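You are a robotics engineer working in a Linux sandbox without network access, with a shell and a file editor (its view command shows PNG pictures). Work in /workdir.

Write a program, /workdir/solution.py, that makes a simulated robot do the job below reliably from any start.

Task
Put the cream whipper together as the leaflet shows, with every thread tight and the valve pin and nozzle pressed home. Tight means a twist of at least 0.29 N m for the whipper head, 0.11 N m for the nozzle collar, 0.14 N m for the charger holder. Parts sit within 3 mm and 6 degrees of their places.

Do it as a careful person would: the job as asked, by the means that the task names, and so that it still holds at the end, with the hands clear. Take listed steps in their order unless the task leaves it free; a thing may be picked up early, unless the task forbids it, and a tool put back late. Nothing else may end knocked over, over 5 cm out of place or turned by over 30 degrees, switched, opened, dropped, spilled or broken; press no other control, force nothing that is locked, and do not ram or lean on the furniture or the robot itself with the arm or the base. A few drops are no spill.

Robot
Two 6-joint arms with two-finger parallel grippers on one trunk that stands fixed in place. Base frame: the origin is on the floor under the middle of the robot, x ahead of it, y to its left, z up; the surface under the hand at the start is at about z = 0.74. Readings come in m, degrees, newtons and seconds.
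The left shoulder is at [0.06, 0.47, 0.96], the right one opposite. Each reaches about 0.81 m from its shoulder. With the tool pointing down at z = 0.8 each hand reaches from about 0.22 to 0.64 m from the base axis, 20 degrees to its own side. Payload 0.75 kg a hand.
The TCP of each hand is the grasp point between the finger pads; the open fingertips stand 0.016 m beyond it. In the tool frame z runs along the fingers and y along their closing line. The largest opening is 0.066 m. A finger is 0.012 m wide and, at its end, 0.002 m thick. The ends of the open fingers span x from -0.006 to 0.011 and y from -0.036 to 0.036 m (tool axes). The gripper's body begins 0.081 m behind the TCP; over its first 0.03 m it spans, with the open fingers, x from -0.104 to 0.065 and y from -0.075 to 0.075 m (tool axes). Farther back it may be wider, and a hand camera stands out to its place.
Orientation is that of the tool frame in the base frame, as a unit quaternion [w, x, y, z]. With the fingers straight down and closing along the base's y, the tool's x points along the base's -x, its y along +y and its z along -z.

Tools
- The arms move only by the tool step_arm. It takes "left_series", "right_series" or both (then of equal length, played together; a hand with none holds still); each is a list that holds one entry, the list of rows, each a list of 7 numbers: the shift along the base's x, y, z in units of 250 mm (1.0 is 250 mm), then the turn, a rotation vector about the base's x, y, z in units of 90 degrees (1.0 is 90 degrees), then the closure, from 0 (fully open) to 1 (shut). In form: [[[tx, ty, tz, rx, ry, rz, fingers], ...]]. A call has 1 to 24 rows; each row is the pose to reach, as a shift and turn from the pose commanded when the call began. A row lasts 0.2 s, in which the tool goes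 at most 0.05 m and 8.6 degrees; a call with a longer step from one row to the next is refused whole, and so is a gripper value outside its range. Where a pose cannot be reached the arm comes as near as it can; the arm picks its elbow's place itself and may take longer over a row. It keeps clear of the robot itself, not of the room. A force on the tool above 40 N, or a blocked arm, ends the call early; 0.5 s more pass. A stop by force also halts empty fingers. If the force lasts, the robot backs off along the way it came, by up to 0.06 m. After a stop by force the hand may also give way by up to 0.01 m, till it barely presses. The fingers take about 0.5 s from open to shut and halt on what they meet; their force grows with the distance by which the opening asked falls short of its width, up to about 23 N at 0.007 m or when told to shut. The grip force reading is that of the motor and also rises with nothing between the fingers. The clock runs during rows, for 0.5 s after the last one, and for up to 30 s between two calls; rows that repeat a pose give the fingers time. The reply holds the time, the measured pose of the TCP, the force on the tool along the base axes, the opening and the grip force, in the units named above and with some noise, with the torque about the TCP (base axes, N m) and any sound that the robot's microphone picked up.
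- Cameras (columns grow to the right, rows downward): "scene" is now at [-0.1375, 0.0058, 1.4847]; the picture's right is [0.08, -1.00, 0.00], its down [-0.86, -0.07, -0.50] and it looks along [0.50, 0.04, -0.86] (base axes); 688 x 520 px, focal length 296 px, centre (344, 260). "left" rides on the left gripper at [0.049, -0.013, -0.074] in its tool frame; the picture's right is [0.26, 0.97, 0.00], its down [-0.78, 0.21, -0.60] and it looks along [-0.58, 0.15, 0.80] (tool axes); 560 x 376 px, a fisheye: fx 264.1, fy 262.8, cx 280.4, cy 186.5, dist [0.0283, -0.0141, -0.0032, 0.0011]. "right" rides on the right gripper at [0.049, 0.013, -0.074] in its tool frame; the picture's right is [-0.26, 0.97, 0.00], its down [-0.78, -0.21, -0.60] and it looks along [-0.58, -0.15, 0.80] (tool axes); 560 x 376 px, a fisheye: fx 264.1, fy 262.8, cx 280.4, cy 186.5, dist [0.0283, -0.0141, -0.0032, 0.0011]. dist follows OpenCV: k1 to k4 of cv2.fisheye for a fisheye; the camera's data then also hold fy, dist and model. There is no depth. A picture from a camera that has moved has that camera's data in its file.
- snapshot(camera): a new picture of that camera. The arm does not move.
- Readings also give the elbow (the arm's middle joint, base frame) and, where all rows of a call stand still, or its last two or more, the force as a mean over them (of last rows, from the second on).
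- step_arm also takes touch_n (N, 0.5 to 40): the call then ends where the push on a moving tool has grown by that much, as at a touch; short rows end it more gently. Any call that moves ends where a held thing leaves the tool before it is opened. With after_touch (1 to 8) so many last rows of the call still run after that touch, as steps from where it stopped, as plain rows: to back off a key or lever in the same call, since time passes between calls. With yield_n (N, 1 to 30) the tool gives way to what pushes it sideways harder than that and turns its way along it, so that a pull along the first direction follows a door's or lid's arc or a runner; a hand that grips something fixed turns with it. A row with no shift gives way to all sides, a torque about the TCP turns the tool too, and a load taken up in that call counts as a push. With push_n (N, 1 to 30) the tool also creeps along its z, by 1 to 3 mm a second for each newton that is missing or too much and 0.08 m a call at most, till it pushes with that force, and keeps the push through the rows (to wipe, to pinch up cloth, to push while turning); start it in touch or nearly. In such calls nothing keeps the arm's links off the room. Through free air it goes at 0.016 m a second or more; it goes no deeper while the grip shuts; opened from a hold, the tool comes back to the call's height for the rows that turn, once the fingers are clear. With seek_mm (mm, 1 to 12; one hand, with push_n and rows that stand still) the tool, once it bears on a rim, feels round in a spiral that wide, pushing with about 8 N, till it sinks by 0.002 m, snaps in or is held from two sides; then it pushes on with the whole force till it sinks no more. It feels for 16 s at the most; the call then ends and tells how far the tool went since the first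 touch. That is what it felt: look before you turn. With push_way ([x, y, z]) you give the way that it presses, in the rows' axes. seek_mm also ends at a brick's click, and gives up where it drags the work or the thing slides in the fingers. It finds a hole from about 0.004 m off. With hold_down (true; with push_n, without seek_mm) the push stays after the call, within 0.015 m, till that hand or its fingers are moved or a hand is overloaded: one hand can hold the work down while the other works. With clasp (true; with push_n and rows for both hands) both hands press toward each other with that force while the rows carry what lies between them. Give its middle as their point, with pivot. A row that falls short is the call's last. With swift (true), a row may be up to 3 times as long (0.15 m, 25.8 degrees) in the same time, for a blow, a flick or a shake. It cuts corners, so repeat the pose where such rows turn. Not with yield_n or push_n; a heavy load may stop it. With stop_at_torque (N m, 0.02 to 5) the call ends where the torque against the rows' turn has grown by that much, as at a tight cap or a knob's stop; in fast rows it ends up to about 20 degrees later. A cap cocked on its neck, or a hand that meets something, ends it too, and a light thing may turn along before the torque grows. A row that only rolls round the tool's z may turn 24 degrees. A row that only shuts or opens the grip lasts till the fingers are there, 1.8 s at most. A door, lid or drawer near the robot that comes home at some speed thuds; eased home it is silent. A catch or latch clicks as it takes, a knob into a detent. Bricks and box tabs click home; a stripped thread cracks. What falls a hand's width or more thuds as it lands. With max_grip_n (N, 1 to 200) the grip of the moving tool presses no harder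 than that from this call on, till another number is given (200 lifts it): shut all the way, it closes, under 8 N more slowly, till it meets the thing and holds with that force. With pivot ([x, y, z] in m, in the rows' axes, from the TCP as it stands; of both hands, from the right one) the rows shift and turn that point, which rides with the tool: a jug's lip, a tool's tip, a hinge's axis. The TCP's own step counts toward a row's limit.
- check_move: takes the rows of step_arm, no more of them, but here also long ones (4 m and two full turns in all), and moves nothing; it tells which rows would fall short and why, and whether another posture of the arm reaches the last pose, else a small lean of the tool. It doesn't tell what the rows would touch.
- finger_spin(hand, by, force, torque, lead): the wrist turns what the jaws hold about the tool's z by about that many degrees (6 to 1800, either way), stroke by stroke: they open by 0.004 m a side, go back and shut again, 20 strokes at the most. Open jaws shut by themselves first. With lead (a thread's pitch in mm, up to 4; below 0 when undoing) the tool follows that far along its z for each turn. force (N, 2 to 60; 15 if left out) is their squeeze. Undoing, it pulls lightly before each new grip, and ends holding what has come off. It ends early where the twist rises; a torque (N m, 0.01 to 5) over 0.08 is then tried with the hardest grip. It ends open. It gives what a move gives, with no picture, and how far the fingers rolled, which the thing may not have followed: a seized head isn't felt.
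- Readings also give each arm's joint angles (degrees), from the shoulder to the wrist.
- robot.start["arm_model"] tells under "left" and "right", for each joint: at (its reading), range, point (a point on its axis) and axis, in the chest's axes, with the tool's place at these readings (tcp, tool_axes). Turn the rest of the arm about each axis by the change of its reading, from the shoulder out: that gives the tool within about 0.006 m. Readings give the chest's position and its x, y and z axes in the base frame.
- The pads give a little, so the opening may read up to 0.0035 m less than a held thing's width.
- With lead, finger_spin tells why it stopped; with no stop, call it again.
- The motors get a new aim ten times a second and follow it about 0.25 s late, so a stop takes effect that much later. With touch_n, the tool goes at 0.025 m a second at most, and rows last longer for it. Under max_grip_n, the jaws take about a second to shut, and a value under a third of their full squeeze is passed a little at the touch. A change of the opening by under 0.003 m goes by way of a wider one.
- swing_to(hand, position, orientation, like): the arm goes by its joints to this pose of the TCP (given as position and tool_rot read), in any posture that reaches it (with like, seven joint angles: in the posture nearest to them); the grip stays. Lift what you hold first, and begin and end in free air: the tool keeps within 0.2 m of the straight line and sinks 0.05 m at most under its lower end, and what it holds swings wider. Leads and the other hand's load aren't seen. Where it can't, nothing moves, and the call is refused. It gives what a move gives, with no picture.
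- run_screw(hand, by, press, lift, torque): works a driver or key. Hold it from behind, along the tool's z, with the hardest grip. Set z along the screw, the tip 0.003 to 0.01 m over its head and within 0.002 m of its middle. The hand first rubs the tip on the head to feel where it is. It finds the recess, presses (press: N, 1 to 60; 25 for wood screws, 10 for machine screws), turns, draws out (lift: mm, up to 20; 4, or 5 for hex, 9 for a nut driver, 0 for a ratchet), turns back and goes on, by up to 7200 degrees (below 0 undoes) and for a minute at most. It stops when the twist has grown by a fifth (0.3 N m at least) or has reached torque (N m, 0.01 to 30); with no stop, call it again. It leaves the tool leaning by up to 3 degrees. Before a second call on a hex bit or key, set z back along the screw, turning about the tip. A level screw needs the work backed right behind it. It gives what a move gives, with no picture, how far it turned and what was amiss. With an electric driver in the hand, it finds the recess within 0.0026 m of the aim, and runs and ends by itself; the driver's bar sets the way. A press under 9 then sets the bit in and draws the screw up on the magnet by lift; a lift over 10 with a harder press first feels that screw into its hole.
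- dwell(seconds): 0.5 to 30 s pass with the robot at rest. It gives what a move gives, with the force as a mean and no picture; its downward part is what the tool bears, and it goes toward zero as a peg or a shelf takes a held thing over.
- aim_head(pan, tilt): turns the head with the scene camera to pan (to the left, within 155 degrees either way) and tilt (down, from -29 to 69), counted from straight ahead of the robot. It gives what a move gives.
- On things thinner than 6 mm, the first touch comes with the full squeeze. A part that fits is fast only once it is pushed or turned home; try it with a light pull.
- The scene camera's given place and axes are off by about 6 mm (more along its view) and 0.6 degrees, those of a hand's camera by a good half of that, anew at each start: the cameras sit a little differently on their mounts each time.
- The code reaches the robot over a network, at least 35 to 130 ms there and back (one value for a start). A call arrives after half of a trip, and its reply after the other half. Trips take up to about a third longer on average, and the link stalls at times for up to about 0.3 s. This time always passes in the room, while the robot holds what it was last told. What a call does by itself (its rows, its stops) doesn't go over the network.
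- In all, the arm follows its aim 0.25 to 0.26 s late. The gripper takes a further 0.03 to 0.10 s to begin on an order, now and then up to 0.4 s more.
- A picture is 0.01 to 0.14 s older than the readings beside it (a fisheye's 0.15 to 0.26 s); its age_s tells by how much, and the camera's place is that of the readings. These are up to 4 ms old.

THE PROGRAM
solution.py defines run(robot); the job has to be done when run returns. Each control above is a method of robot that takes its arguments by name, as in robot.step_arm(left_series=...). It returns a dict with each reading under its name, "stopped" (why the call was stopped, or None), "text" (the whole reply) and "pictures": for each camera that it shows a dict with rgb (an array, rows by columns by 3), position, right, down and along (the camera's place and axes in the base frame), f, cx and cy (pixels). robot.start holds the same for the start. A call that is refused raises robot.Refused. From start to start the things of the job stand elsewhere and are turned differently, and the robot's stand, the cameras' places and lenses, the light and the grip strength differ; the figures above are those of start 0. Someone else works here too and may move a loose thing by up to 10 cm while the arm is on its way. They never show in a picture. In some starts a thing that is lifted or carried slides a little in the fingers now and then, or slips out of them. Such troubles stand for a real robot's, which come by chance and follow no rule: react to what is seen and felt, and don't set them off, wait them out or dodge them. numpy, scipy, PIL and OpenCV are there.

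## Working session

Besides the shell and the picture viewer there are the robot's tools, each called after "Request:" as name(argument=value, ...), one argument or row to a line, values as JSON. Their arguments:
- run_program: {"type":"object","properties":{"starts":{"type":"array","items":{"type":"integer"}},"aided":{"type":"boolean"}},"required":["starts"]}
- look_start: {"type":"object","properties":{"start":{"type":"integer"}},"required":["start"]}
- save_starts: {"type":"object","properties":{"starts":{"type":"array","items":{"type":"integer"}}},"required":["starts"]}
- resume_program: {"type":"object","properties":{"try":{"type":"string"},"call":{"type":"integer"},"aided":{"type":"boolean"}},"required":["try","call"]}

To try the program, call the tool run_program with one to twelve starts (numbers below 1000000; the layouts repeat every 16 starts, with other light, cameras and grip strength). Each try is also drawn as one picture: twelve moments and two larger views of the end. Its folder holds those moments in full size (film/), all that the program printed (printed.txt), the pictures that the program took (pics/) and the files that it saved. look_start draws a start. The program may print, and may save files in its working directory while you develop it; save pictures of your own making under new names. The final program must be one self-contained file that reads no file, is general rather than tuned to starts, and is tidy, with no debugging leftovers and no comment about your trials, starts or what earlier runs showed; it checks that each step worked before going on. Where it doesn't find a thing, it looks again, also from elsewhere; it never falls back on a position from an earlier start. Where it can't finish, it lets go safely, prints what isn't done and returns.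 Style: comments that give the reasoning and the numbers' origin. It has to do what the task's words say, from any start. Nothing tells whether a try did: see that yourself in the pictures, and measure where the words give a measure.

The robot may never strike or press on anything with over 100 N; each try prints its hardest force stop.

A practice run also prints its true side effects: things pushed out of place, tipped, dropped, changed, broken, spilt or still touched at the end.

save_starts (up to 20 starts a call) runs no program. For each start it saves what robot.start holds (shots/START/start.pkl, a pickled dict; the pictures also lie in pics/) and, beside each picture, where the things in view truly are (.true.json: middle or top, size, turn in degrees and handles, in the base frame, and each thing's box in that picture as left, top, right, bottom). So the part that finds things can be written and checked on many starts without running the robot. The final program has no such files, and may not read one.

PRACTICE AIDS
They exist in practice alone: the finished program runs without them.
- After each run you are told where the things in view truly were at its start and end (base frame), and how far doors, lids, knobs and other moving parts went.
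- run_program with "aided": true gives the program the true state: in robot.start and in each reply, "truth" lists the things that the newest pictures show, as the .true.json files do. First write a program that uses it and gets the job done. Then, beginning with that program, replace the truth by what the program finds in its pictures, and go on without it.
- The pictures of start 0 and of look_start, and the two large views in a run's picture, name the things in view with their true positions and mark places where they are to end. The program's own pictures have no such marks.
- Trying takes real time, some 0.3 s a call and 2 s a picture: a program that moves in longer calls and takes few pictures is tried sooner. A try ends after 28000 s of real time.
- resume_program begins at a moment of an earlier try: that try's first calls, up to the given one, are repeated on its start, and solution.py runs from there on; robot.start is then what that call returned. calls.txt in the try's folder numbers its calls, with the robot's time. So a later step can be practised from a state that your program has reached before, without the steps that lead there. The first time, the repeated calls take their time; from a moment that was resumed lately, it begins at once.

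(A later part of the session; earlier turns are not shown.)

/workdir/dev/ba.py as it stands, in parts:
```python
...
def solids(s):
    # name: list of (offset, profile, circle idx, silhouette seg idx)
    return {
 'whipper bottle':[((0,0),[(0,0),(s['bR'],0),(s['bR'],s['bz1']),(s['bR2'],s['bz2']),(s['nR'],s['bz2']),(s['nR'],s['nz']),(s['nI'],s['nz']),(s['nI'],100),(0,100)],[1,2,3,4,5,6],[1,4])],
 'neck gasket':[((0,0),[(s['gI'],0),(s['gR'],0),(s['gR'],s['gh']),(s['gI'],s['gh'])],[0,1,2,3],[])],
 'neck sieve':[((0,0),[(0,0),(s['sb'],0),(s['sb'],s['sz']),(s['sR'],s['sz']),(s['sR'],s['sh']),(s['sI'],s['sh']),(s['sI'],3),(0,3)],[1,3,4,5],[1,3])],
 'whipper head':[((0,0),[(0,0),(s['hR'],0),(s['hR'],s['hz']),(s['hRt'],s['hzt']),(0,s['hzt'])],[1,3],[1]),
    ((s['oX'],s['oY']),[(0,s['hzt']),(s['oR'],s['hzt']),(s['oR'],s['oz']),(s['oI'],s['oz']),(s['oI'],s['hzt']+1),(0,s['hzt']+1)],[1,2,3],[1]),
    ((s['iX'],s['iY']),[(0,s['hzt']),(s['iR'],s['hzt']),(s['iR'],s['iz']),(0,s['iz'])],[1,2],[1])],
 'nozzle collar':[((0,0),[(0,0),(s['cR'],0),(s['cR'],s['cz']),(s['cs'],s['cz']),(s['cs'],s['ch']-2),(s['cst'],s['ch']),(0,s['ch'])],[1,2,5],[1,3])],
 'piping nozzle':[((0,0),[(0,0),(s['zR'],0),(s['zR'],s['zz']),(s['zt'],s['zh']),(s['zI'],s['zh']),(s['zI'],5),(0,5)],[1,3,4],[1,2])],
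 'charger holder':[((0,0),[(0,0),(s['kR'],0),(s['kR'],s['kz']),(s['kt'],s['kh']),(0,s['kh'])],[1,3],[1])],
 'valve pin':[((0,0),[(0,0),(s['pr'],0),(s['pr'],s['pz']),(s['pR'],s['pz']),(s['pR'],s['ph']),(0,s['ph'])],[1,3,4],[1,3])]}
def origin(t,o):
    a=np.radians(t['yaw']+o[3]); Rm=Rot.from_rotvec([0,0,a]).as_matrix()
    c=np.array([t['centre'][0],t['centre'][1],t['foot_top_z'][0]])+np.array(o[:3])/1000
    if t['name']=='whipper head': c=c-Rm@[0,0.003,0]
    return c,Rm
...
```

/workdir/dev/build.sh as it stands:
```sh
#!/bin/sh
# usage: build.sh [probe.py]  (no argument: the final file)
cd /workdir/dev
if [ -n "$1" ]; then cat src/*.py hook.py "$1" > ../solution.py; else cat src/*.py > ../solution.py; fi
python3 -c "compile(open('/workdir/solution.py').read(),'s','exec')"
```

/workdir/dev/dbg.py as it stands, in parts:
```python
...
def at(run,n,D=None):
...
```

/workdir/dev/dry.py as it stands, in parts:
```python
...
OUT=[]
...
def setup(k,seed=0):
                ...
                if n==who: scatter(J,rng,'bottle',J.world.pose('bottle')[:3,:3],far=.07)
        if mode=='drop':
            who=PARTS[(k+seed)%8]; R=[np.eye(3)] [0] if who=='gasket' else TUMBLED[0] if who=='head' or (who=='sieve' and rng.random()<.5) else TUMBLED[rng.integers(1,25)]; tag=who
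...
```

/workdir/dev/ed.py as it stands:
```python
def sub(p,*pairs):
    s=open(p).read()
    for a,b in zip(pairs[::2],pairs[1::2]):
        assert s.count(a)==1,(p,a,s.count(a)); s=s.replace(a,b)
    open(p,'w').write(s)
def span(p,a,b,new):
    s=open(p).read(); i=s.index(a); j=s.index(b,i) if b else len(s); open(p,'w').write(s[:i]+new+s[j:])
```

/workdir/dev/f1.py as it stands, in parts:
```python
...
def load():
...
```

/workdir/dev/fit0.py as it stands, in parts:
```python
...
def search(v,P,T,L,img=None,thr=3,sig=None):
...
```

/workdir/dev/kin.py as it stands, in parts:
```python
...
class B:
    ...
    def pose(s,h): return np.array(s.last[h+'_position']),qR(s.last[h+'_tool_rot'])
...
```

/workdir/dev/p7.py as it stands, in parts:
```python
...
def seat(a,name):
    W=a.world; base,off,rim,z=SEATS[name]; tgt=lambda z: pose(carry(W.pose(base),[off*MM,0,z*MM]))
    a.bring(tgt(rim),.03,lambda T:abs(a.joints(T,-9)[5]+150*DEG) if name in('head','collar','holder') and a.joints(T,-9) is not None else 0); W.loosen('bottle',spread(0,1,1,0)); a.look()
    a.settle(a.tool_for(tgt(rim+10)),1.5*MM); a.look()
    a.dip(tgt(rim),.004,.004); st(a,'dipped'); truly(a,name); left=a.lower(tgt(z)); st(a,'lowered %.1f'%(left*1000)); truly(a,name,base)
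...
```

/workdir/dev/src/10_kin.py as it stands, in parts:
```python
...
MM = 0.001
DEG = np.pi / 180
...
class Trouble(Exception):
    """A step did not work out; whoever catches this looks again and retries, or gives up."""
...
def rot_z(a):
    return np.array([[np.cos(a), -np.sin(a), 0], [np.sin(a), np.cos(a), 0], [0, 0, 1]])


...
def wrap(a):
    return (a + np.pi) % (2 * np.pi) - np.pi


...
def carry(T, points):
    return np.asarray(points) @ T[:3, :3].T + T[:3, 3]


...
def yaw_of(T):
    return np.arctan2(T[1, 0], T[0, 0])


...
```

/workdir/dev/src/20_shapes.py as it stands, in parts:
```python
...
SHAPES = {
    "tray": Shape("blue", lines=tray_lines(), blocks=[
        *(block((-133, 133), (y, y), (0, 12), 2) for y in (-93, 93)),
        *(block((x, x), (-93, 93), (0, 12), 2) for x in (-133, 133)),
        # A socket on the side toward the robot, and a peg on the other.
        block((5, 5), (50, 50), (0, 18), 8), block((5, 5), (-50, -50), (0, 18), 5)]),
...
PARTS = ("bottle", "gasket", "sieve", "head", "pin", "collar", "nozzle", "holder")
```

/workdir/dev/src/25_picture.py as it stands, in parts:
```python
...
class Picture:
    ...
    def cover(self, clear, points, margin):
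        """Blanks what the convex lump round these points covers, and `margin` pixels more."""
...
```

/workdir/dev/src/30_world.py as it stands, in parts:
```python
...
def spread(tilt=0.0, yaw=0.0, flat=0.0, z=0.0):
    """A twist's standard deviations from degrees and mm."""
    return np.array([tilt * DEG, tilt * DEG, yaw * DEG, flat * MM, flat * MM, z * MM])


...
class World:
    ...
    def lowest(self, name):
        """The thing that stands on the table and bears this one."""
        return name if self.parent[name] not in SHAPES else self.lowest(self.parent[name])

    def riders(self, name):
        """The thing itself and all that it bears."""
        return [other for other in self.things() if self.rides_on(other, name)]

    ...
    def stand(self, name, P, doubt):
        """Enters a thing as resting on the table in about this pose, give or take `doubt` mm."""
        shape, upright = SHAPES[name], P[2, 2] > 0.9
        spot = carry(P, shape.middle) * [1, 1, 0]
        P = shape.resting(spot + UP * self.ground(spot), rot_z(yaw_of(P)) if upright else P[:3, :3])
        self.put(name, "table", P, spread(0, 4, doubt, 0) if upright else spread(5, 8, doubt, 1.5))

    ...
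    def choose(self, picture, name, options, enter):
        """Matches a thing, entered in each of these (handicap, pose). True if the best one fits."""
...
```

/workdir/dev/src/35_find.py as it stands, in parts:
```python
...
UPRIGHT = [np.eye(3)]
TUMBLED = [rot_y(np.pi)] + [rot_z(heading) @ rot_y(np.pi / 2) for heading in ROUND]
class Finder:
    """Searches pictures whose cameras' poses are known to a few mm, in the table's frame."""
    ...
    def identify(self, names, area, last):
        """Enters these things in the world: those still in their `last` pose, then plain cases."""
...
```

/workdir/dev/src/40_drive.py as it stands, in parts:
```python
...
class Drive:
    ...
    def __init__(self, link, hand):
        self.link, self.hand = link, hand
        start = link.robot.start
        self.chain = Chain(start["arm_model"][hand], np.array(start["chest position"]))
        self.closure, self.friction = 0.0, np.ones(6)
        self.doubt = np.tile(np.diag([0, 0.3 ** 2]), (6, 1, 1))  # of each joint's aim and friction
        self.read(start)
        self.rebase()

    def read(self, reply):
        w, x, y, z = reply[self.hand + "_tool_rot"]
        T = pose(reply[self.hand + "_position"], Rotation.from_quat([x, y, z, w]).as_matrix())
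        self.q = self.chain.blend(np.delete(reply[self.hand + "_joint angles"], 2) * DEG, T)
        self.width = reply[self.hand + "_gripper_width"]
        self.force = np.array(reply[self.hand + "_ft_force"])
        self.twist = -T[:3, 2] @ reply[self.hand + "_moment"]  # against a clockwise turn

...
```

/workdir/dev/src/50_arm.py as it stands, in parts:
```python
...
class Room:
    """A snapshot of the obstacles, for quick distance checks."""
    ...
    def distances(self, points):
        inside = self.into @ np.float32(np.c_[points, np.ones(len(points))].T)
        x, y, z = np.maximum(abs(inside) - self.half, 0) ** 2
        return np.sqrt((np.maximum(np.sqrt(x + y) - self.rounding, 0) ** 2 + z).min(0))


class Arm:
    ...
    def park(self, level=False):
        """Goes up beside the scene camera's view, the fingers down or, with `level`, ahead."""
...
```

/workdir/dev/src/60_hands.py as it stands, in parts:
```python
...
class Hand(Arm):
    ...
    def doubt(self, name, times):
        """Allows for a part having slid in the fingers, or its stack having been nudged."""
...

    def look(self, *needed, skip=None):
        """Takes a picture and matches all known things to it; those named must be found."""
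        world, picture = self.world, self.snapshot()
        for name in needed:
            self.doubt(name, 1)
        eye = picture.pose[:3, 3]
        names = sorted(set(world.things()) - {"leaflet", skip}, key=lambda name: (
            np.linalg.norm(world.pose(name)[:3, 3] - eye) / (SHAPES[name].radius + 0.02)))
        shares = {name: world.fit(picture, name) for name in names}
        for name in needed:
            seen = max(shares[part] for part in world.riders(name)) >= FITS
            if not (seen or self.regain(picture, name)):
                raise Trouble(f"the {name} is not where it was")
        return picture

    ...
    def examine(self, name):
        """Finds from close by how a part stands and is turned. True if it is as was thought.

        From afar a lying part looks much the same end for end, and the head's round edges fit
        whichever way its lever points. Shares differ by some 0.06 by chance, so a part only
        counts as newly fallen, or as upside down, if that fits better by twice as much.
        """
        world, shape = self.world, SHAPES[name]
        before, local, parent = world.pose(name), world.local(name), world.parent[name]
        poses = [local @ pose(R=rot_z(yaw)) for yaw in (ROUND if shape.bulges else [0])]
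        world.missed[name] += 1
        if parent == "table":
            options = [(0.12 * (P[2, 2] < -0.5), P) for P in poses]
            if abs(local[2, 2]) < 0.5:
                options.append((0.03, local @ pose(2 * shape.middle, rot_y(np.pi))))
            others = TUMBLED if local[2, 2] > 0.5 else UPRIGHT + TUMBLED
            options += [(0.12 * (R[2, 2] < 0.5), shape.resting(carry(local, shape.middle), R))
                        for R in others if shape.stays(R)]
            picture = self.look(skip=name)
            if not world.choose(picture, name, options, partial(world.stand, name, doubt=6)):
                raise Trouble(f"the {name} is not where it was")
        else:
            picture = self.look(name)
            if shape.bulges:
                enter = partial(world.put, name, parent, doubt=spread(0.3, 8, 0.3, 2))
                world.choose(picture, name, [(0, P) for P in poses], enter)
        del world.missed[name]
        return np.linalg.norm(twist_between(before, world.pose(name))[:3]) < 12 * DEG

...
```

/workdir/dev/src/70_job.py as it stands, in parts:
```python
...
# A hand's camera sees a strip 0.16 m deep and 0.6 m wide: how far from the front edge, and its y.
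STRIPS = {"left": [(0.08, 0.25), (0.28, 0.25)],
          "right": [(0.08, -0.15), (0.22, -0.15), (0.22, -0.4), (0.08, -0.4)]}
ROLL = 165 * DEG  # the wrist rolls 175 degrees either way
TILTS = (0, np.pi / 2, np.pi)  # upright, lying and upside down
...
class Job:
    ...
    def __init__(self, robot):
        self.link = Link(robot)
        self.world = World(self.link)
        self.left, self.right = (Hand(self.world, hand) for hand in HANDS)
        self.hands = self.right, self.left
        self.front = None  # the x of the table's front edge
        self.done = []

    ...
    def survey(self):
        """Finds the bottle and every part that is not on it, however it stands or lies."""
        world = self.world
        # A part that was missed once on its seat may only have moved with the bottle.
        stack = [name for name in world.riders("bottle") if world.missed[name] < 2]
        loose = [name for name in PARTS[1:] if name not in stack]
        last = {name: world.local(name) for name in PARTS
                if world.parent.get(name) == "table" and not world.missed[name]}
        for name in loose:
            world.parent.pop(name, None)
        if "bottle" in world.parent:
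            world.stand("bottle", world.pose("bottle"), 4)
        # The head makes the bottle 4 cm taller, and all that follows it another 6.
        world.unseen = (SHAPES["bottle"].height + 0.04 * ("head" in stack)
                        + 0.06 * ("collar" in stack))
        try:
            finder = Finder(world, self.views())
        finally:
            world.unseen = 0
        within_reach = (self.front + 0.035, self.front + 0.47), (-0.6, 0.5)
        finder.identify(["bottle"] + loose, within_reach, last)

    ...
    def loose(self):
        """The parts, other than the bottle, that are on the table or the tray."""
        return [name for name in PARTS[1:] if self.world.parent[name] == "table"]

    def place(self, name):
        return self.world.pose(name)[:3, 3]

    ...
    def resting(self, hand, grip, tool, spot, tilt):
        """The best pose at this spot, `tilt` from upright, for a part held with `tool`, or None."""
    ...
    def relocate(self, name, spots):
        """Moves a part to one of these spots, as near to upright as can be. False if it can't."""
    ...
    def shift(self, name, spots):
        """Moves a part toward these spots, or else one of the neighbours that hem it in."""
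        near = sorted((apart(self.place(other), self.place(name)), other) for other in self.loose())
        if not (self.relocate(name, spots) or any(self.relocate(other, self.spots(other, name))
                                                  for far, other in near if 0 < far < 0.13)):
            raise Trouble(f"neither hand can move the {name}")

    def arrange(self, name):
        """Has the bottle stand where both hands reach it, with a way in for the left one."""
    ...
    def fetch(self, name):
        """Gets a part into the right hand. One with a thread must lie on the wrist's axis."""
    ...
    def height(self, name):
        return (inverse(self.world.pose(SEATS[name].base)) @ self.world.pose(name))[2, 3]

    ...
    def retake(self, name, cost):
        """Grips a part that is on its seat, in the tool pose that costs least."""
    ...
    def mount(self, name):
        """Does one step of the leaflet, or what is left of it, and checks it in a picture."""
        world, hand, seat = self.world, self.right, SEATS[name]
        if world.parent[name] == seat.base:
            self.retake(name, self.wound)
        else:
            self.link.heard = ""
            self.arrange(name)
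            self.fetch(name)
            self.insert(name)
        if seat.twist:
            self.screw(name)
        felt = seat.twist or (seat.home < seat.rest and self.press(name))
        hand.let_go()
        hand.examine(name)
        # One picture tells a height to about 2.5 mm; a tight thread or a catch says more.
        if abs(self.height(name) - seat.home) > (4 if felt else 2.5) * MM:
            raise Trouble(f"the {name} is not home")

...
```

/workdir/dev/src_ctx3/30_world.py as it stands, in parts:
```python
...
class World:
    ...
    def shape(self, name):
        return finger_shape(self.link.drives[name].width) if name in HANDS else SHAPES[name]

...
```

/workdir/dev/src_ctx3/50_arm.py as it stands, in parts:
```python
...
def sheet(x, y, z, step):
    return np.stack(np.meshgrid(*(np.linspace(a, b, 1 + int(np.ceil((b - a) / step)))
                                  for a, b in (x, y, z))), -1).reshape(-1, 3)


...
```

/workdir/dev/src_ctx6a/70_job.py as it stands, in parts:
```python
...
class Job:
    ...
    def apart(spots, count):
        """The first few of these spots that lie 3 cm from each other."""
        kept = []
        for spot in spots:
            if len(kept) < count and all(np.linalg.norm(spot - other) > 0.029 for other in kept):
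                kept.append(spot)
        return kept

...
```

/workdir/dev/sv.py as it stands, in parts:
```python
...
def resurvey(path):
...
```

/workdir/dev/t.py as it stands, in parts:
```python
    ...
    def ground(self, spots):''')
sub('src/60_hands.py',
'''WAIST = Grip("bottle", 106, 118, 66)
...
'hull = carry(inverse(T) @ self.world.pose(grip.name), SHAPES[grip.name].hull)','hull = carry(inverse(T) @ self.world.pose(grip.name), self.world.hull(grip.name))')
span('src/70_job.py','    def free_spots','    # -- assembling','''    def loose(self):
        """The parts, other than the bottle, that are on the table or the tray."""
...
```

```bash
cd /workdir; for d in runs/030_* runs/031_*; do echo -n "${d#runs/} "; grep -B3 "DONE head" $d/notes.txt | grep -o "\*hea [0-9.]*" | tail -1 | tr '\n' ' '; echo -n " min*: "; grep -o "\*[a-z]* [0-9.]*" $d/notes.txt | sort -k2 -n | head -6 | tr '\n' ' '; echo; done
```

```text
030_start76 *hea 0.57  min*: *hea 0.57 *hol 0.59 *hea 0.62 *hol 0.63 *hol 0.63 *hea 0.64 
030_start77 *hea 0.78  min*: *hol 0.56 *hea 0.71 *hea 0.71 *pin 0.71 *hea 0.72 *hea 0.73 
030_start79 *hea 0.79  min*: *bot 0.54 *hol 0.56 *bot 0.60 *hea 0.62 *bot 0.64 *hol 0.65 
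030_start80 *hea 0.73  min*: *bot 0.26 *hol 0.58 *hea 0.67 *bot 0.68 *hea 0.68 *hea 0.68 
030_start81 *hea 0.86  min*: *bot 0.59 *hea 0.68 *hea 0.68 *hea 0.69 *hea 0.70 *hea 0.70 
030_start82 *hea 0.70  min*: *hea 0.56 *hea 0.56 *hea 0.61 *hea 0.61 *hea 0.63 *hea 0.63 
030_start84 *hea 0.72  min*: *hol 0.56 *bot 0.57 *col 0.57 *bot 0.61 *hea 0.63 *bot 0.66 
030_start85 *hea 0.83  min*: *bot 0.19 *col 0.57 *bot 0.59 *bot 0.71 *gas 0.73 *hea 0.73 
030_start86 *hea 0.80  min*: *pin 0.63 *bot 0.67 *bot 0.68 *bot 0.68 *hea 0.68 *col 0.70 
030_start88 *hea 0.71  min*: *bot 0.59 *bot 0.64 *bot 0.71 *hea 0.71 *hea 0.72 *hea 0.73 
030_start89 *hea 0.65  min*: *hea 0.65 *bot 0.68 *hea 0.71 *hea 0.73 *gas 0.74 *gas 0.74 
030_start91 *hea 0.74  min*: *hol 0.60 *pin 0.60 *hea 0.67 *bot 0.68 *hea 0.68 *hea 0.68 
031_start100 *hea 0.78  min*: *hea 0.64 *bot 0.70 *gas 0.72 *gas 0.73 *hol 0.73 *bot 0.75 
031_start101 *hea 0.73  min*: *col 0.59 *hea 0.64 *bot 0.67 *hea 0.68 *hea 0.70 *hea 0.70 
031_start102 *hea 0.80  min*: *gas 0.73 *bot 0.75 *hea 0.76 *hea 0.76 *hea 0.76 *hea 0.78 
031_start103 *hea 0.85  min*: *hea 0.58 *hea 0.62 *hea 0.62 *hol 0.63 *gas 0.72 *pin 0.73 
031_start92 *hea 0.83  min*: *hol 0.56 *hea 0.61 *hea 0.63 *hea 0.63 *bot 0.68 *hea 0.68 
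031_start93 *hea 0.78  min*: *hea 0.57 *bot 0.59 *hea 0.59 *pin 0.60 *hea 0.63 *hea 0.64 
031_start94 *hea 0.61  min*: *bot 0.61 *hea 0.61 *hea 0.68 *hea 0.68 *hea 0.68 *hea 0.69 
031_start95 *hea 0.72  min*: *bot 0.70 *hea 0.72 *hea 0.72 *gas 0.73 *hea 0.73 *gas 0.74 
031_start96 *hea 0.65  min*: *bot 0.65 *hea 0.65 *bot 0.70 *col 0.70 *hea 0.70 *hea 0.71 
031_start97 *hea 0.85  min*: *bot 0.57 *col 0.69 *hea 0.69 *gas 0.71 *hea 0.71 *pin 0.71 
031_start98 *hea 0.76  min*: *bot 0.60 *bot 0.63 *bot 0.66 *hea 0.71 *hea 0.72 *hea 0.72 
031_start99 *hea 0.67  min*: *bot 0.67 *hea 0.67 *hea 0.69 *hea 0.70 *hea 0.71 *bot 0.72 
```

```bash
cd /workdir/dev; export OMP_NUM_THREADS=1 OPENBLAS_NUM_THREADS=1; cat > /tmp/cv2.py <<'E'
exec(open('/workdir/dev/dbg.py').read())
for run in sys.argv[1:]:
    D,S,W,pics,sh=resurvey('/workdir/runs/'+run); F=Finder(W,pics); f=S['front']
    F.identify(PARTS,((f+.035,f+.47),(-.6,.5)),{})
    for n in PARTS: W.parent.pop(n)
    for blank in (0,1):
        if blank: pics[0].cover(pics[0].clear,carry(W.pose('table'),sheet((0,f),(-.7,.7),(0,0),1.5)),2)
        print(run,blank,' '.join('%s %.2f/%.2f'%(n[:3],F.search(n,((f-.013,f-.013),(-.6,.5)),UPRIGHT)[0],F.search(n,((f-.013,f-.013),(-.6,.5)),TUMBLED[::2])[0]) for n in PARTS),flush=True)
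E
python3 /tmp/cv2.py 025_start32 025_start39 025_start43 023_start30 023_start16 023_start17 > /tmp/o1.txt 2>&1 & python3 /tmp/cv2.py 023_start18 023_start19 023_start20 023_start22 023_start27 023_start28 > /tmp/o2.txt 2>&1; wait; cat /tmp/o1.txt /tmp/o2.txt
```

```text
Traceback (most recent call last):
  File "/tmp/cv2.py", line 1, in <module>
    exec(open('/workdir/dev/dbg.py').read())
    ~~~~^^^^^^^^^^^^^^^^^^^^^^^^^^^^^^^^^^^^
  File "<string>", line 2, in <module>
  File "<string>", line 2, in <module>
  File "<string>", line 3, in <module>
  File "/workdir/dev/src/10_kin.py", line 19, in <module>
    import cv2
  File "/tmp/cv2.py", line 1, in <module>
    exec(open('/workdir/dev/dbg.py').read())
    ~~~~^^^^^^^^^^^^^^^^^^^^^^^^^^^^^^^^^^^^
  File "<string>", line 2, in <module>
  File "<string>", line 2, in <module>
  File "<string>", line 3, in <module>
  File "/workdir/dev/src/20_shapes.py", line 180, in <module>
    block((-210, 210), (-86, -30), (-44, 258), 0, rot_exp([-30 * DEG, 0, 0]))]),
                                                  ~~~~~~~^^^^^^^^^^^^^^^^^^^
  File "/workdir/dev/src/10_kin.py", line 50, in rot_exp
    return cv2.Rodrigues(np.asarray(v, float))[0]
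           ^^^^^^^^^^^^^
AttributeError: module 'cv2' has no attribute 'Rodrigues' (consider renaming '/tmp/cv2.py' if it has the same name as a library you intended to import)
Traceback (most recent call last):
  File "/tmp/cv2.py", line 1, in <module>
    exec(open('/workdir/dev/dbg.py').read())
    ~~~~^^^^^^^^^^^^^^^^^^^^^^^^^^^^^^^^^^^^
  File "<string>", line 2, in <module>
  File "<string>", line 2, in <module>
  File "<string>", line 3, in <module>
  File "/workdir/dev/src/10_kin.py", line 19, in <module>
    import cv2
  File "/tmp/cv2.py", line 1, in <module>
    exec(open('/workdir/dev/dbg.py').read())
    ~~~~^^^^^^^^^^^^^^^^^^^^^^^^^^^^^^^^^^^^
  File "<string>", line 2, in <module>
  File "<string>", line 2, in <module>
  File "<string>", line 3, in <module>
  File "/workdir/dev/src/20_shapes.py", line 180, in <module>
    block((-210, 210), (-86, -30), (-44, 258), 0, rot_exp([-30 * DEG, 0, 0]))]),
                                                  ~~~~~~~^^^^^^^^^^^^^^^^^^^
  File "/workdir/dev/src/10_kin.py", line 50, in rot_exp
    return cv2.Rodrigues(np.asarray(v, float))[0]
           ^^^^^^^^^^^^^
AttributeError: module 'cv2' has no attribute 'Rodrigues' (consider renaming '/tmp/cv2.py' if it has the same name as a library you intended to import)
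```

```bash
cd /workdir/dev; export OMP_NUM_THREADS=1 OPENBLAS_NUM_THREADS=1; mv /tmp/cv2.py /tmp/fr2.py; rm -rf /tmp/__pycache__
python3 /tmp/fr2.py 025_start32 025_start39 025_start43 023_start30 023_start16 023_start17 > /tmp/o1.txt 2>&1 & python3 /tmp/fr2.py 023_start18 023_start19 023_start20 023_start22 023_start27 023_start28 > /tmp/o2.txt 2>&1; wait; cat /tmp/o1.txt /tmp/o2.txt | tail -30
```

```text
025_start32 0 bot 0.20/0.14 gas 0.00/0.00 sie 0.23/0.21 hea 0.23/0.20 pin 0.00/0.00 col 0.22/0.20 noz 0.00/0.00 hol 0.28/0.22
025_start32 1 bot 0.21/0.15 gas 0.00/0.00 sie 0.24/0.23 hea 0.24/0.22 pin 0.00/0.00 col 0.25/0.21 noz 0.00/0.00 hol 0.30/0.24
025_start39 0 bot 0.21/0.18 gas 0.00/0.00 sie 0.22/0.19 hea 0.21/0.20 pin 0.00/0.00 col 0.17/0.14 noz 0.00/0.00 hol 0.23/0.20
025_start39 1 bot 0.22/0.20 gas 0.00/0.00 sie 0.22/0.18 hea 0.22/0.20 pin 0.00/0.00 col 0.20/0.17 noz 0.00/0.00 hol 0.25/0.23
025_start43 0 bot 0.22/0.15 gas 0.00/0.00 sie 0.21/0.19 hea 0.18/0.19 pin 0.00/0.00 col 0.21/0.19 noz 0.00/0.00 hol 0.22/0.23
025_start43 1 bot 0.22/0.15 gas 0.00/0.00 sie 0.22/0.19 hea 0.22/0.19 pin 0.00/0.00 col 0.25/0.19 noz 0.00/0.00 hol 0.25/0.18
023_start30 0 bot 0.19/0.12 gas 0.00/0.00 sie 0.18/0.18 hea 0.16/0.23 pin 0.00/0.00 col 0.14/0.12 noz 0.00/0.00 hol 0.24/0.17
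023_start30 1 bot 0.20/0.14 gas 0.00/0.00 sie 0.21/0.21 hea 0.21/0.25 pin 0.00/0.00 col 0.20/0.18 noz 0.00/0.00 hol 0.27/0.19
023_start16 0 bot 0.18/0.14 gas 0.00/0.00 sie 0.20/0.21 hea 0.19/0.23 pin 0.00/0.00 col 0.19/0.19 noz 0.00/0.00 hol 0.25/0.19
023_start16 1 bot 0.19/0.15 gas 0.00/0.00 sie 0.22/0.23 hea 0.21/0.24 pin 0.00/0.00 col 0.21/0.18 noz 0.00/0.00 hol 0.28/0.19
023_start17 0 bot 0.18/0.15 gas 0.00/0.00 sie 0.20/0.17 hea 0.18/0.19 pin 0.00/0.00 col 0.17/0.14 noz 0.00/0.00 hol 0.22/0.18
023_start17 1 bot 0.18/0.18 gas 0.00/0.00 sie 0.21/0.21 hea 0.20/0.23 pin 0.00/0.00 col 0.21/0.20 noz 0.00/0.00 hol 0.25/0.19
023_start18 0 bot 0.22/0.16 gas 0.00/0.00 sie 0.23/0.20 hea 0.22/0.20 pin 0.00/0.00 col 0.22/0.21 noz 0.00/0.00 hol 0.25/0.23
023_start18 1 bot 0.23/0.18 gas 0.00/0.00 sie 0.23/0.24 hea 0.24/0.19 pin 0.00/0.00 col 0.20/0.22 noz 0.00/0.00 hol 0.28/0.20
023_start19 0 bot 0.20/0.19 gas 0.00/0.00 sie 0.22/0.21 hea 0.22/0.24 pin 0.00/0.00 col 0.22/0.20 noz 0.00/0.00 hol 0.20/0.20
023_start19 1 bot 0.21/0.21 gas 0.00/0.00 sie 0.24/0.21 hea 0.25/0.22 pin 0.00/0.00 col 0.24/0.21 noz 0.00/0.00 hol 0.23/0.21
023_start20 0 bot 0.19/0.14 gas 0.00/0.00 sie 0.18/0.18 hea 0.17/0.21 pin 0.00/0.00 col 0.18/0.16 noz 0.00/0.00 hol 0.24/0.19
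023_start20 1 bot 0.19/0.16 gas 0.00/0.00 sie 0.20/0.23 hea 0.20/0.22 pin 0.00/0.00 col 0.21/0.19 noz 0.00/0.00 hol 0.26/0.18
023_start22 0 bot 0.22/0.16 gas 0.00/0.00 sie 0.20/0.24 hea 0.20/0.23 pin 0.00/0.00 col 0.18/0.20 noz 0.00/0.00 hol 0.27/0.22
023_start22 1 bot 0.22/0.18 gas 0.00/0.00 sie 0.22/0.26 hea 0.22/0.22 pin 0.00/0.00 col 0.21/0.20 noz 0.00/0.00 hol 0.28/0.20
023_start27 0 bot 0.21/0.16 gas 0.00/0.00 sie 0.21/0.23 hea 0.21/0.19 pin 0.00/0.00 col 0.21/0.22 noz 0.00/0.00 hol 0.27/0.22
023_start27 1 bot 0.21/0.18 gas 0.00/0.00 sie 0.23/0.22 hea 0.24/0.20 pin 0.00/0.00 col 0.26/0.20 noz 0.00/0.00 hol 0.30/0.21
023_start28 0 bot 0.20/0.16 gas 0.00/0.00 sie 0.21/0.21 hea 0.18/0.21 pin 0.00/0.00 col 0.15/0.15 noz 0.00/0.00 hol 0.28/0.20
023_start28 1 bot 0.20/0.19 gas 0.00/0.00 sie 0.21/0.23 hea 0.19/0.23 pin 0.00/0.00 col 0.16/0.16 noz 0.00/0.00 hol 0.32/0.21
```

```bash
cd /workdir/dev; export OMP_NUM_THREADS=1 OPENBLAS_NUM_THREADS=1; cat > /tmp/e4.py <<'E'
from ed import *
sub('src/70_job.py','''STRIPS = {"left": [(0.08, 0.25), (0.28, 0.25)],
          "right": [(0.08, -0.15), (0.22, -0.15), (0.22, -0.4), (0.08, -0.4)]}
''','''STRIPS = {"left": [(0.28, 0.25), (0.08, 0.25), (0, 0.12)],
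          "right": [(0, -0.1), (0.08, -0.15), (0.22, -0.15), (0.22, -0.4), (0.05, -0.4)]}
''','''        within_reach = (self.front + 0.035, self.front + 0.47), (-0.6, 0.5)
''','''        # The robot's deck may hide the first 4 cm of the table from the scene camera.
        within_reach = (self.front - 0.013, self.front + 0.467), (-0.6, 0.5)
''','''        self.front = None  # the x of the table's front edge
''','''        self.front = None  # the x of the table's front edge, as the scene camera sees it
''')
sub('src/60_hands.py','''            picture = self.look(skip=name)
            if not world.choose(picture, name, options, partial(world.stand, name, doubt=6)):
                raise Trouble(f"the {name} is not where it was")
        else:
            picture = self.look(name)
            if shape.bulges:
                enter = partial(world.put, name, parent, doubt=spread(0.3, 8, 0.3, 2))
                world.choose(picture, name, [(0, P) for P in poses], enter)
''','''            enter = partial(world.stand, name, doubt=6)
        else:
            self.doubt(name, 1)
            enter = partial(world.put, name, parent, doubt=spread(0.3, 8, 0.3, 2))
        if len(options) == 1:
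            self.look(name)
        elif not world.choose(self.look(skip=name), name, options, enter):
            raise Trouble(f"the {name} is not where it was")
''','''        world.missed[name] += 1
        if parent == "table":
            options = [(0.12 * (P[2, 2] < -0.5), P) for P in poses]
''','''        options = [(0.12 * (P[2, 2] < -0.5), P) for P in poses]
        world.missed[name] += 1
        if parent == "table":
''')
sub('dry.py',"        if mode=='drop':","""        if mode=='edge':
            who=PARTS[(k+seed)%8]; tag=who
            def hook(n):
                if n==who or (who=='bottle' and n=='gasket'):
                    W=J.world
                    for _ in range(500):
                        c=np.r_[(.198 if J.front<.24 else J.front+.005)+SHAPES[who].radius+.01,rng.uniform(-.3,.15),0]; P=SHAPES[who].resting(c,np.eye(3))
                        if Room(W,'left',W.riders(who)).distances(carry(W.pose('table')@P,SHAPES[who].hull)).min()>.02: W.stand(who,P,0); OUT.append('@%s'%(c[:2]*1000).round()); return
        if mode=='drop':""")
E
PYTHONPATH=. python3 /tmp/e4.py; sed -n '/def examine/,/return np.linalg/p' src/60_hands.py
(python3 dry.py edge 1 0 1 2 3 4 5 6 7 8 9 10 11 12 13 14 15 > /tmp/r1.txt 2>&1 &) ; python3 dry.py edge 4 0 1 2 3 4 5 6 7 8 9 10 11 12 13 14 15 > /tmp/p3.txt 2>&1; sleep 20; cut -c1-220 /tmp/p3.txt; echo; cut -c1-220 /tmp/r1.txt
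```

```text
    def examine(self, name):
        """Finds from close by how a part stands and is turned. True if it is as was thought.

        From afar a lying part looks much the same end for end, and the head's round edges fit
        whichever way its lever points. Shares differ by some 0.06 by chance, so a part only
        counts as newly fallen, or as upside down, if that fits better by twice as much.
        """
        world, shape = self.world, SHAPES[name]
        before, local, parent = world.pose(name), world.local(name), world.parent[name]
        poses = [local @ pose(R=rot_z(yaw)) for yaw in (ROUND if shape.bulges else [0])]
        options = [(0.12 * (P[2, 2] < -0.5), P) for P in poses]
        world.missed[name] += 1
        if parent == "table":
            if abs(local[2, 2]) < 0.5:
                options.append((0.03, local @ pose(2 * shape.middle, rot_y(np.pi))))
            others = TUMBLED if local[2, 2] > 0.5 else UPRIGHT + TUMBLED
            options += [(0.12 * (R[2, 2] < 0.5), shape.resting(carry(local, shape.middle), R))
                        for R in others if shape.stays(R)]
            enter = partial(world.stand, name, doubt=6)
        else:
            self.doubt(name, 1)
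            enter = partial(world.put, name, parent, doubt=spread(0.3, 8, 0.3, 2))
        if len(options) == 1:
            self.look(name)
        elif not world.choose(self.look(skip=name), name, options, enter):
            raise Trouble(f"the {name} is not where it was")
        del world.missed[name]
        return np.linalg.norm(twist_between(before, world.pose(name))[:3]) < 12 * DEG
0 pin ok | h27/7 bot h77/56 gas [ 0.4  -0.15] h40/41 sie h38/35 hea @[ 270. -287.] h43/12 col h40/35 hol | 10s deck 7
1 collar ok | h204/51 gas [ 0.34 -0.13] h40/22 sie h95/26 hea @[ 220. -212.] h40/10 col h26/12 hol | 14s deck 9
2 nozzle ok | h39/20 bot h144/38 gas [ 0.34 -0.15] h39/21 sie h25/5 col @[ 295. -210.] h25/6 noz | 8s deck 15
3 holder ok | [ 0.31 -0.19] h40/16 sie h43/23 pin h41/36 col h40/16 noz @[221. -91.] | 4s deck 6
4 bottle ok | @[241.  81.] h51/31 bot h40/14 gas [ 0.32 -0.16] h43/42 col h40/30 noz | 6s deck 16
5 gasket ok | @[ 295. -192.] h25/13 bot [ 0.32 -0.06] h51/26 sie h65/23 hea h25/3 col h32/13 noz h36/23 noz h43/23 hol h144/46 hol | 12s deck 21
6 sieve ok | h40/34 gas [ 0.34 -0.12] @[297.   0.] h25/10 col h40/26 noz h41/39 hol | 6s deck 35
7 head ok | h25/4 bot h78/36 gas [ 0.32 -0.19] @[ 295. -292.] h48/27 col h47/31 hol | 7s deck 20
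8 pin ok | h25/3 bot h42/16 gas h65/32 gas [ 0.33 -0.19] h40/28 sie h135/35 hea @[281. -98.] h25/8 hol | 12s deck 13
9 collar ok | h25/3 bot h40/19 gas [ 0.42 -0.14] h45/49 sie h71/25 hea h40/32 pin @[220.  58.] h25/10 col | 10s deck 13
10 nozzle ok | h44/51 gas [ 0.43 -0.15] h47/35 sie h43/50 hea h40/32 pin h78/21 col @[ 274. -282.] h45/17 hol | 11s deck 11
11 holder ok | h34/14 bot h79/36 gas h105/23 gas [ 0.34 -0.18] h40/20 hol h39/26 hea h26/20 pinL h34/4 pin h27/29 noz @[ 295. -269.] | 13s deck 30
12 bottle ok | @[ 291. -174.] h26/8 bot h42/20 gas [ 0.37 -0.14] h44/23 hea | 8s deck 9
13 gasket ok | @[ 295. -177.] [ 0.33 -0.08] h47/44 sie h40/17 hea h137/42 hea h44/20 pin h25/8 noz h41/30 hol h144/42 hol | 16s deck 17
14 sieve FAIL sieve [ 0.23 -0.26  0.74] bot [ 0.29 -0.2 ]: neither hand can move the sieve @ mount fetch shift | h60/27 bot h75/40 gas [ 0.29 -0.2 ] @[ 231. -262.] | 4s deck 12
15 head ok | h25/6 bot h43/15 gas h145/34 gas [ 0.37 -0.17] h45/23 sie h75/24 sie @[ 238. -277.] h25/5 hea h40/13 col h40/52 hol | 9s deck 8

0 gasket ok | @[294. -17.] h26/7 bot [ 0.4  -0.15] h40/42 sie h32/45 hea h25/3 pinL h26/3 pin h39/12 col h40/35 hol | 12s deck 22
1 sieve ok | h165/45 gas [ 0.34 -0.13] @[231. -88.] h39/16 hea h37/55 col h26/12 hol | 10s deck 10
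2 head ok | h39/24 bot h44/19 gas [ 0.34 -0.15] h42/22 sie h25/6 col | 8s deck 22
3 pin FAIL pin [ 0.21 -0.1   0.74] bot [ 0.31 -0.19]: neither hand can move the pin @ mount fetch shift | [ 0.31 -0.19] h42/16 sie @[ 214. -102.] | 2s deck 38
4 collar ok | h33/18 bot h41/14 gas h40/20 gas [ 0.35 -0.18] @[220.  40.] h25/7 col h40/29 noz | 6s deck 14
5 nozzle ok | h25/13 bot h42/16 gas [ 0.32 -0.06] h54/29 sie h62/23 hea h25/3 col @[ 274. -211.] h44/27 hol h42/26 hol | 10s deck 25
6 holder ok | h40/35 gas [ 0.34 -0.12] h40/42 sie h61/16 col h40/27 noz @[ 287. -167.] h75/16 hol | 9s deck 27
7 bottle ok | @[ 298. -281.] h28/9 bot h76/35 gas [ 0.32 -0.19] h38/27 col h43/30 hol | 7s deck 22
8 gasket ok | @[305. 150.] h25/3 bot h156/45 gas [ 0.33 -0.19] h44/28 sie h185/40 hea h25/8 hol | 9s deck 7
9 sieve ok | h25/3 bot h42/19 gas [ 0.42 -0.14] @[231.  42.] h25/7 hea h37/17 hea h40/33 pin | 7s deck 5
10 head ok | h42/50 gas [ 0.43 -0.15] h48/35 sie @[ 295. -271.] h40/32 pin h58/21 col h40/35 noz h37/19 hol | 11s deck 32
11 pin ok | h31/14 bot h78/35 gas h39/18 gas [ 0.34 -0.18] h40/21 hol h39/25 hea @[ 288. -264.] h25/28 noz | 11s deck 25
12 collar ok | h25/6 bot h84/20 gas [ 0.37 -0.14] h43/23 hea @[ 270. -215.] | 9s deck 10
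13 nozzle ok | h50/53 gas [ 0.33 -0.08] h48/34 sie h42/17 hea h136/42 hea h37/27 pin @[ 274. -171.] h44/34 hol | 10s deck 12
14 holder ok | h58/26 bot h76/40 gas [ 0.29 -0.2 ] h39/37 sie h43/21 hea h39/13 col @[221. -49.] | 8s deck 12
15 bottle ok | @[241. -94.] h25/9 bot h41/17 gas h75/29 gas [ 0.29 -0.17] h66/42 sie h68/25 hea h40/13 col h41/50 hol | 15s deck 9
```

```bash
cd /workdir/dev; export OMP_NUM_THREADS=1 OPENBLAS_NUM_THREADS=1; cat > /tmp/e5.py <<'E'
from ed import *
sub('src/70_job.py','''        near = sorted((apart(self.place(other), self.place(name)), other) for other in self.loose())
        if not (self.relocate(name, spots) or any(self.relocate(other, self.spots(other, name))
                                                  for far, other in near if 0 < far < 0.13)):
            raise Trouble(f"neither hand can move the {name}")
''','''        if self.relocate(name, spots):
            return
        here = self.place(name)
        far = {other: apart(self.place(other), here) for other in self.loose() + ["bottle"]}
        for other in sorted(far, key=lambda other: (other == "bottle", far[other])):
            if 0 < far[other] < 0.13:
                spots = self.spots(other, name)
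                if self.relocate(other, spots[apart(spots, here) > far[other] + 0.02]):
                    return
        raise Trouble(f"neither hand can move the {name}")
''','''        if world.parent[name] == seat.base:
            self.retake(name, self.wound)
        else:
            self.link.heard = ""
            self.arrange(name)
''','''        self.arrange(name)
        if world.parent[name] == seat.base:
            self.retake(name, self.wound)
        else:
            self.link.heard = ""
''')
E
PYTHONPATH=. python3 /tmp/e5.py; python3 dry.py edge 4 14
cat > /tmp/ed2.py <<'E'
exec(open('/workdir/dev/dry.py').read().split("if __name__")[0])
for who in sys.argv[1:]:
  for x in (.21,.22,.23,.24,.25):
    out=[]
    for y in (-.3,-.1,-.04,.02,.1,.2):
      for seed in (1,2):
        J,rng=setup(14,seed); W=J.world; J.left.park(); J.right.park()
        W.stand('bottle',pose([.33,-.19,0]),0); W.stand(who,pose([x,y,0]),0)
        try: J.fetch(who); out.append('.')
        except Trouble as e: out.append('X')
      out.append(' ')
    print(who,x,''.join(out),flush=True)
E
python3 /tmp/ed2.py pin gasket collar > /tmp/o1.txt 2>&1 & python3 /tmp/ed2.py nozzle head sieve > /tmp/o2.txt 2>&1; wait; cat /tmp/o1.txt /tmp/o2.txt
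```

```text
14 sieve ok | h60/27 bot h75/40 gas [ 0.29 -0.2 ] @[ 231. -262.] h25/3 bot h47/22 hea h40/13 col h39/45 hol | 8s deck 12
pin 0.21 .. X. .. .. .. .. 
pin 0.22 .. .. .. .. .. .. 
pin 0.23 .. .. .. .. .. .. 
pin 0.24 .. .. .. .. .. .. 
pin 0.25 .. .. .. .. .. .. 
gasket 0.21 X. X. X. X. XX XX 
gasket 0.22 .. .. .. .. .. .. 
gasket 0.23 .. .. .. .. .. .. 
gasket 0.24 .. .. .. .. .. .. 
gasket 0.25 .. .. .. .. .. .. 
collar 0.21 .. X. .. .. .. .. 
collar 0.22 .. .. .. .. .. .. 
collar 0.23 .. .. .. .. .. .. 
collar 0.24 .. .. .. .. .. .. 
collar 0.25 .. .. .. .. .. .. 
nozzle 0.21 .. X. .. .. .. .. 
nozzle 0.22 .. .. .. .. .. .. 
nozzle 0.23 .. .. .. .. .. .. 
nozzle 0.24 .. .. .. .. .. .. 
nozzle 0.25 .. .. .. .. .. .. 
head 0.21 XX XX XX XX XX XX 
head 0.22 XX XX XX XX XX XX 
head 0.23 .. X. .. .. .. .. 
head 0.24 .. .. .. .. .. .. 
head 0.25 .. .. .. .. .. .. 
sieve 0.21 .. X. X. X. .. .. 
sieve 0.22 .. .. .. .. .. .. 
sieve 0.23 .. .. .. .. .. .. 
sieve 0.24 .. .. .. .. .. .. 
sieve 0.25 .. .. .. .. .. .. 
```

```bash
cd /workdir/dev; export OMP_NUM_THREADS=1 OPENBLAS_NUM_THREADS=1; cat > /tmp/e6.py <<'E'
from ed import *
sub('src/60_hands.py','''            self.doubt(name, 1)
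            enter = partial(world.put, name, parent, doubt=spread(0.3, 8, 0.3, 2))
        if len(options) == 1:
            self.look(name)
        elif not world.choose(self.look(skip=name), name, options, enter):
            raise Trouble(f"the {name} is not where it was")
''','''            enter = partial(world.put, name, parent, doubt=spread(0.3, 8, 0.3, 2))
        if len(options) == 1:
            self.look(name)
        else:
            self.doubt(name, 3)  # under the head's twist, the bottle rolls up to 10 mm in its hold
            picture = self.look(skip=world.riders(world.lowest(name)))
            if not world.choose(picture, name, options, enter):
                raise Trouble(f"the {name} is not where it was")
''','def look(self, *needed, skip=None):','def look(self, *needed, skip=()):','{"leaflet", skip}','{"leaflet", *skip}')
E
PYTHONPATH=. python3 /tmp/e6.py; python3 - <<'E'
import pickle,glob,os
for f in sorted(glob.glob('/workdir/runs/0[12]*/log.pkl')):
    if os.path.getsize(f)<8e6: continue
    D=pickle.load(open(f,'rb'))
    if isinstance(D,list): continue
    n=[k for k,e in enumerate(D['log']) if e['tool']=='snapshot' and 'pictures' in e['r'] and e.get('world') and e['world']['parent'].get('head')=='bottle' and e['a']['camera']=='right' and e['closure']['right']==0]
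    print(f,len(D['log']),n[:20])
E
```

```text
/workdir/runs/010_start3/log.pkl 131 []
/workdir/runs/010_start7/log.pkl 38 []
/workdir/runs/012_start3/log.pkl 30 []
/workdir/runs/013_start3/log.pkl 70 [3, 6, 11, 30, 34, 40, 60, 63, 65]
/workdir/runs/014_start3/log.pkl 118 [4, 7, 13, 33, 34, 37, 39, 61, 62, 65, 69, 91, 92, 95, 99]
/workdir/runs/015_start3/log.pkl 127 [7, 8, 11, 17, 51, 52, 55, 60, 92, 93, 96, 101]
/workdir/runs/016_start8/log.pkl 57 []
/workdir/runs/017_start8/log.pkl 155 []
/workdir/runs/018_start15/log.pkl 137 []
/workdir/runs/019_start3/log.pkl 30 []
/workdir/runs/019_start7/log.pkl 68 []
/workdir/runs/020_start1/log.pkl 29 []
/workdir/runs/020_start21/log.pkl 80 []
/workdir/runs/021_start23/log.pkl 115 []
/workdir/runs/021_start7/log.pkl 111 []
/workdir/runs/023_start16/log.pkl 26 []
/workdir/runs/023_start17/log.pkl 26 []
/workdir/runs/023_start18/log.pkl 26 []
/workdir/runs/023_start19/log.pkl 26 []
/workdir/runs/023_start20/log.pkl 26 []
/workdir/runs/023_start22/log.pkl 26 []
/workdir/runs/023_start24/log.pkl 26 []
/workdir/runs/023_start25/log.pkl 27 []
/workdir/runs/023_start27/log.pkl 27 []
/workdir/runs/023_start28/log.pkl 26 []
/workdir/runs/023_start30/log.pkl 26 []
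/workdir/runs/023_start31/log.pkl 26 []
/workdir/runs/024_start19/log.pkl 76 []
/workdir/runs/025_start32/log.pkl 136 []
/workdir/runs/025_start39/log.pkl 132 []
/workdir/runs/025_start43/log.pkl 88 []
```

```bash
cd /workdir/dev; export OMP_NUM_THREADS=1 OPENBLAS_NUM_THREADS=1; cat > /tmp/ex1.py <<'E'
exec(open('/workdir/dev/dbg.py').read().replace("dev/src/","dev/src/"))
import types
if sys.argv[1]=='old':
    for f in sorted(glob.glob('/workdir/dev/src_031/*.py')): exec(compile(open(f).read(),f,'exec'))
rng=np.random.default_rng(1)
for run,ns in (('013_start3',[3,30,60]),('014_start3',[4,33,61,91]),('015_start3',[7,51,92])):
    D=load('/workdir/runs/'+run); D.setdefault('extra',{})
    if 'pictures' not in D['start'] or 'left' not in D['start']['pictures'] or 'arm_model' not in D['start']: D['start']=pickle.load(open('/workdir/shots/3/start.pkl','rb'))
    for n in ns:
        out=[]; ref=None
        for dy,dp in ((0,0),(20,0),(20,9),(0,9),(40,5)):
            _,J,W,p=at(run,n+1,D); J.right.snapshot=lambda:p
            a=rng.uniform(0,6.28); W.base['bottle']=pose(dp*MM*np.r_[np.cos(a),np.sin(a),0])@W.base['bottle']; W.base['head']=W.base['head']@pose(R=rot_z(dy*DEG))
            try:
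                J.right.examine('head'); P=W.pose('head')
                if ref is None: ref=P; t=[t for f in D['log'][:n+1] for t in f['r'].get('truth') or [] if t['name']=='whipper head'][-1]; out.append('true dy %.0f h %.1f'%((yaw_of(P)/DEG-t['yaw']+180)%360-180,J.height('head')*1000-(t['foot_top_z'][0]-.74)*1000))
                else: out.append('%.1fmm %.0f'%(np.linalg.norm(P[:3,3]-ref[:3,3])*1000,wrap(yaw_of(P)-yaw_of(ref))/DEG))
            except Trouble: out.append('TROUBLE')
        print(run,n,' | '.join(out),flush=True)
E
python3 /tmp/ex1.py old > /tmp/o1.txt 2>&1 & python3 /tmp/ex1.py new > /tmp/o2.txt 2>&1; wait; tail -12 /tmp/o1.txt; echo; tail -12 /tmp/o2.txt
```

```text
013_start3 3 true dy 0 h -0.1 | 2.0mm 0 | TROUBLE | 1.1mm 0 | 11.0mm 27
013_start3 30 true dy 0 h -1.4 | 3.2mm 4 | 3.8mm 4 | TROUBLE | 5.2mm -1
013_start3 60 TROUBLE | TROUBLE | TROUBLE | TROUBLE | true dy -50 h -14.2
014_start3 4 true dy -0 h 0.6 | 0.1mm 0 | 1.8mm 0 | 1.7mm 0 | 1.0mm -0
014_start3 33 TROUBLE | TROUBLE | TROUBLE | TROUBLE | TROUBLE
014_start3 61 true dy -0 h 1.3 | 0.2mm -0 | 1.6mm -2 | 2.6mm 0 | TROUBLE
014_start3 91 true dy 3 h 1.4 | 0.3mm 0 | 3.1mm -3 | 3.0mm -3 | TROUBLE
015_start3 7 TROUBLE | TROUBLE | TROUBLE | TROUBLE | TROUBLE
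015_start3 51 TROUBLE | true dy 0 h 1.1 | 0.3mm -0 | TROUBLE | 1.5mm 0
015_start3 92 true dy 0 h 1.2 | 0.2mm 0 | 2.6mm 0 | TROUBLE | 1.4mm 0

013_start3 3 true dy 0 h -0.6 | 0.2mm 0 | 0.2mm 0 | 0.3mm -0 | 0.2mm -0
013_start3 30 true dy 0 h -2.7 | 1.2mm 1 | 0.7mm 0 | 4.8mm -2 | 1.0mm 0
013_start3 60 true dy -29 h -11.9 | 0.7mm -2 | 1.4mm -2 | 1.0mm -2 | 10.1mm 119
014_start3 4 true dy -0 h 0.5 | 0.3mm -0 | 0.4mm -0 | 0.5mm -0 | 0.2mm -0
014_start3 33 TROUBLE | TROUBLE | TROUBLE | TROUBLE | TROUBLE
014_start3 61 true dy -0 h 0.7 | 0.0mm 0 | 0.5mm 0 | 0.4mm 0 | 0.2mm 0
014_start3 91 true dy 0 h 0.8 | 0.2mm 0 | 0.4mm 0 | 0.5mm 0 | 0.3mm 0
015_start3 7 TROUBLE | TROUBLE | TROUBLE | TROUBLE | TROUBLE
015_start3 51 true dy 0 h 0.5 | 0.4mm 0 | 0.4mm -0 | 0.5mm -0 | 0.5mm 0
015_start3 92 true dy 0 h 0.2 | 0.2mm -0 | 0.3mm -0 | 0.5mm -0 | 0.2mm -0
```

```bash
cd /workdir/dev; export OMP_NUM_THREADS=1 OPENBLAS_NUM_THREADS=1; (python3 dry.py drop 2 0 1 2 3 4 5 6 7 8 9 10 11 12 13 14 15 > /tmp/r1.txt 2>&1 &) ; python3 dry.py plain 5 0 1 2 3 4 5 6 7 8 9 10 11 12 13 14 15 > /tmp/p3.txt 2>&1; sleep 45; grep -c " ok " /tmp/p3.txt /tmp/r1.txt; grep -v " ok " /tmp/p3.txt /tmp/r1.txt | cut -c1-250; cat fake.py | head -30; cp -r src src_032; ./build.sh; awk 'length>100' ../solution.py | wc -l; python3 -m pyflakes ../solution.py 2>&1 | head
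```

```text
/tmp/p3.txt:16
/tmp/r1.txt:15
/tmp/r1.txt:13 holder FAIL holder [ 0.46 -0.06  0.75] bot [ 0.33 -0.07]: neither hand can move the holder @ mount fetch shift | h43/48 gas [ 0.33 -0.08] h45/36 sie h40/17 hea h137/43 hea h40/21 pin h25/8 noz | 9s deck 3
# first survey of a run, with the logged replies played back
exec(open('/workdir/dev/dbg.py').read())
D=load('/workdir/runs/'+sys.argv[1]); L=D['log']
class Fake:
    Refused=KeyError; start=D['start']; k=0
    def __getattr__(s,tool):
        def f(**a):
            if tool=='step_arm':
                h='left' if 'left_series' in a else 'right'
                while L[s.k]['tool']=='step_arm' and h+'_series' in L[s.k]['a']: s.k+=1
                return [e['r'] for e in L[:s.k] if 'left_position' in e['r']][-1] if s.k else dict(s.start,stopped=None,text='')
            while L[s.k]['tool']!=tool: s.k+=1
            s.k+=1; return L[s.k-1]['r']
        return f
J=Job(Fake()); J.survey()
for n in J.world.things(): print(n,(J.world.pose(n)[:3,3]*1000).round(),np.array(D['truth'][n]['centre'])*1000)
0
python3.13: No module named pyflakes
```

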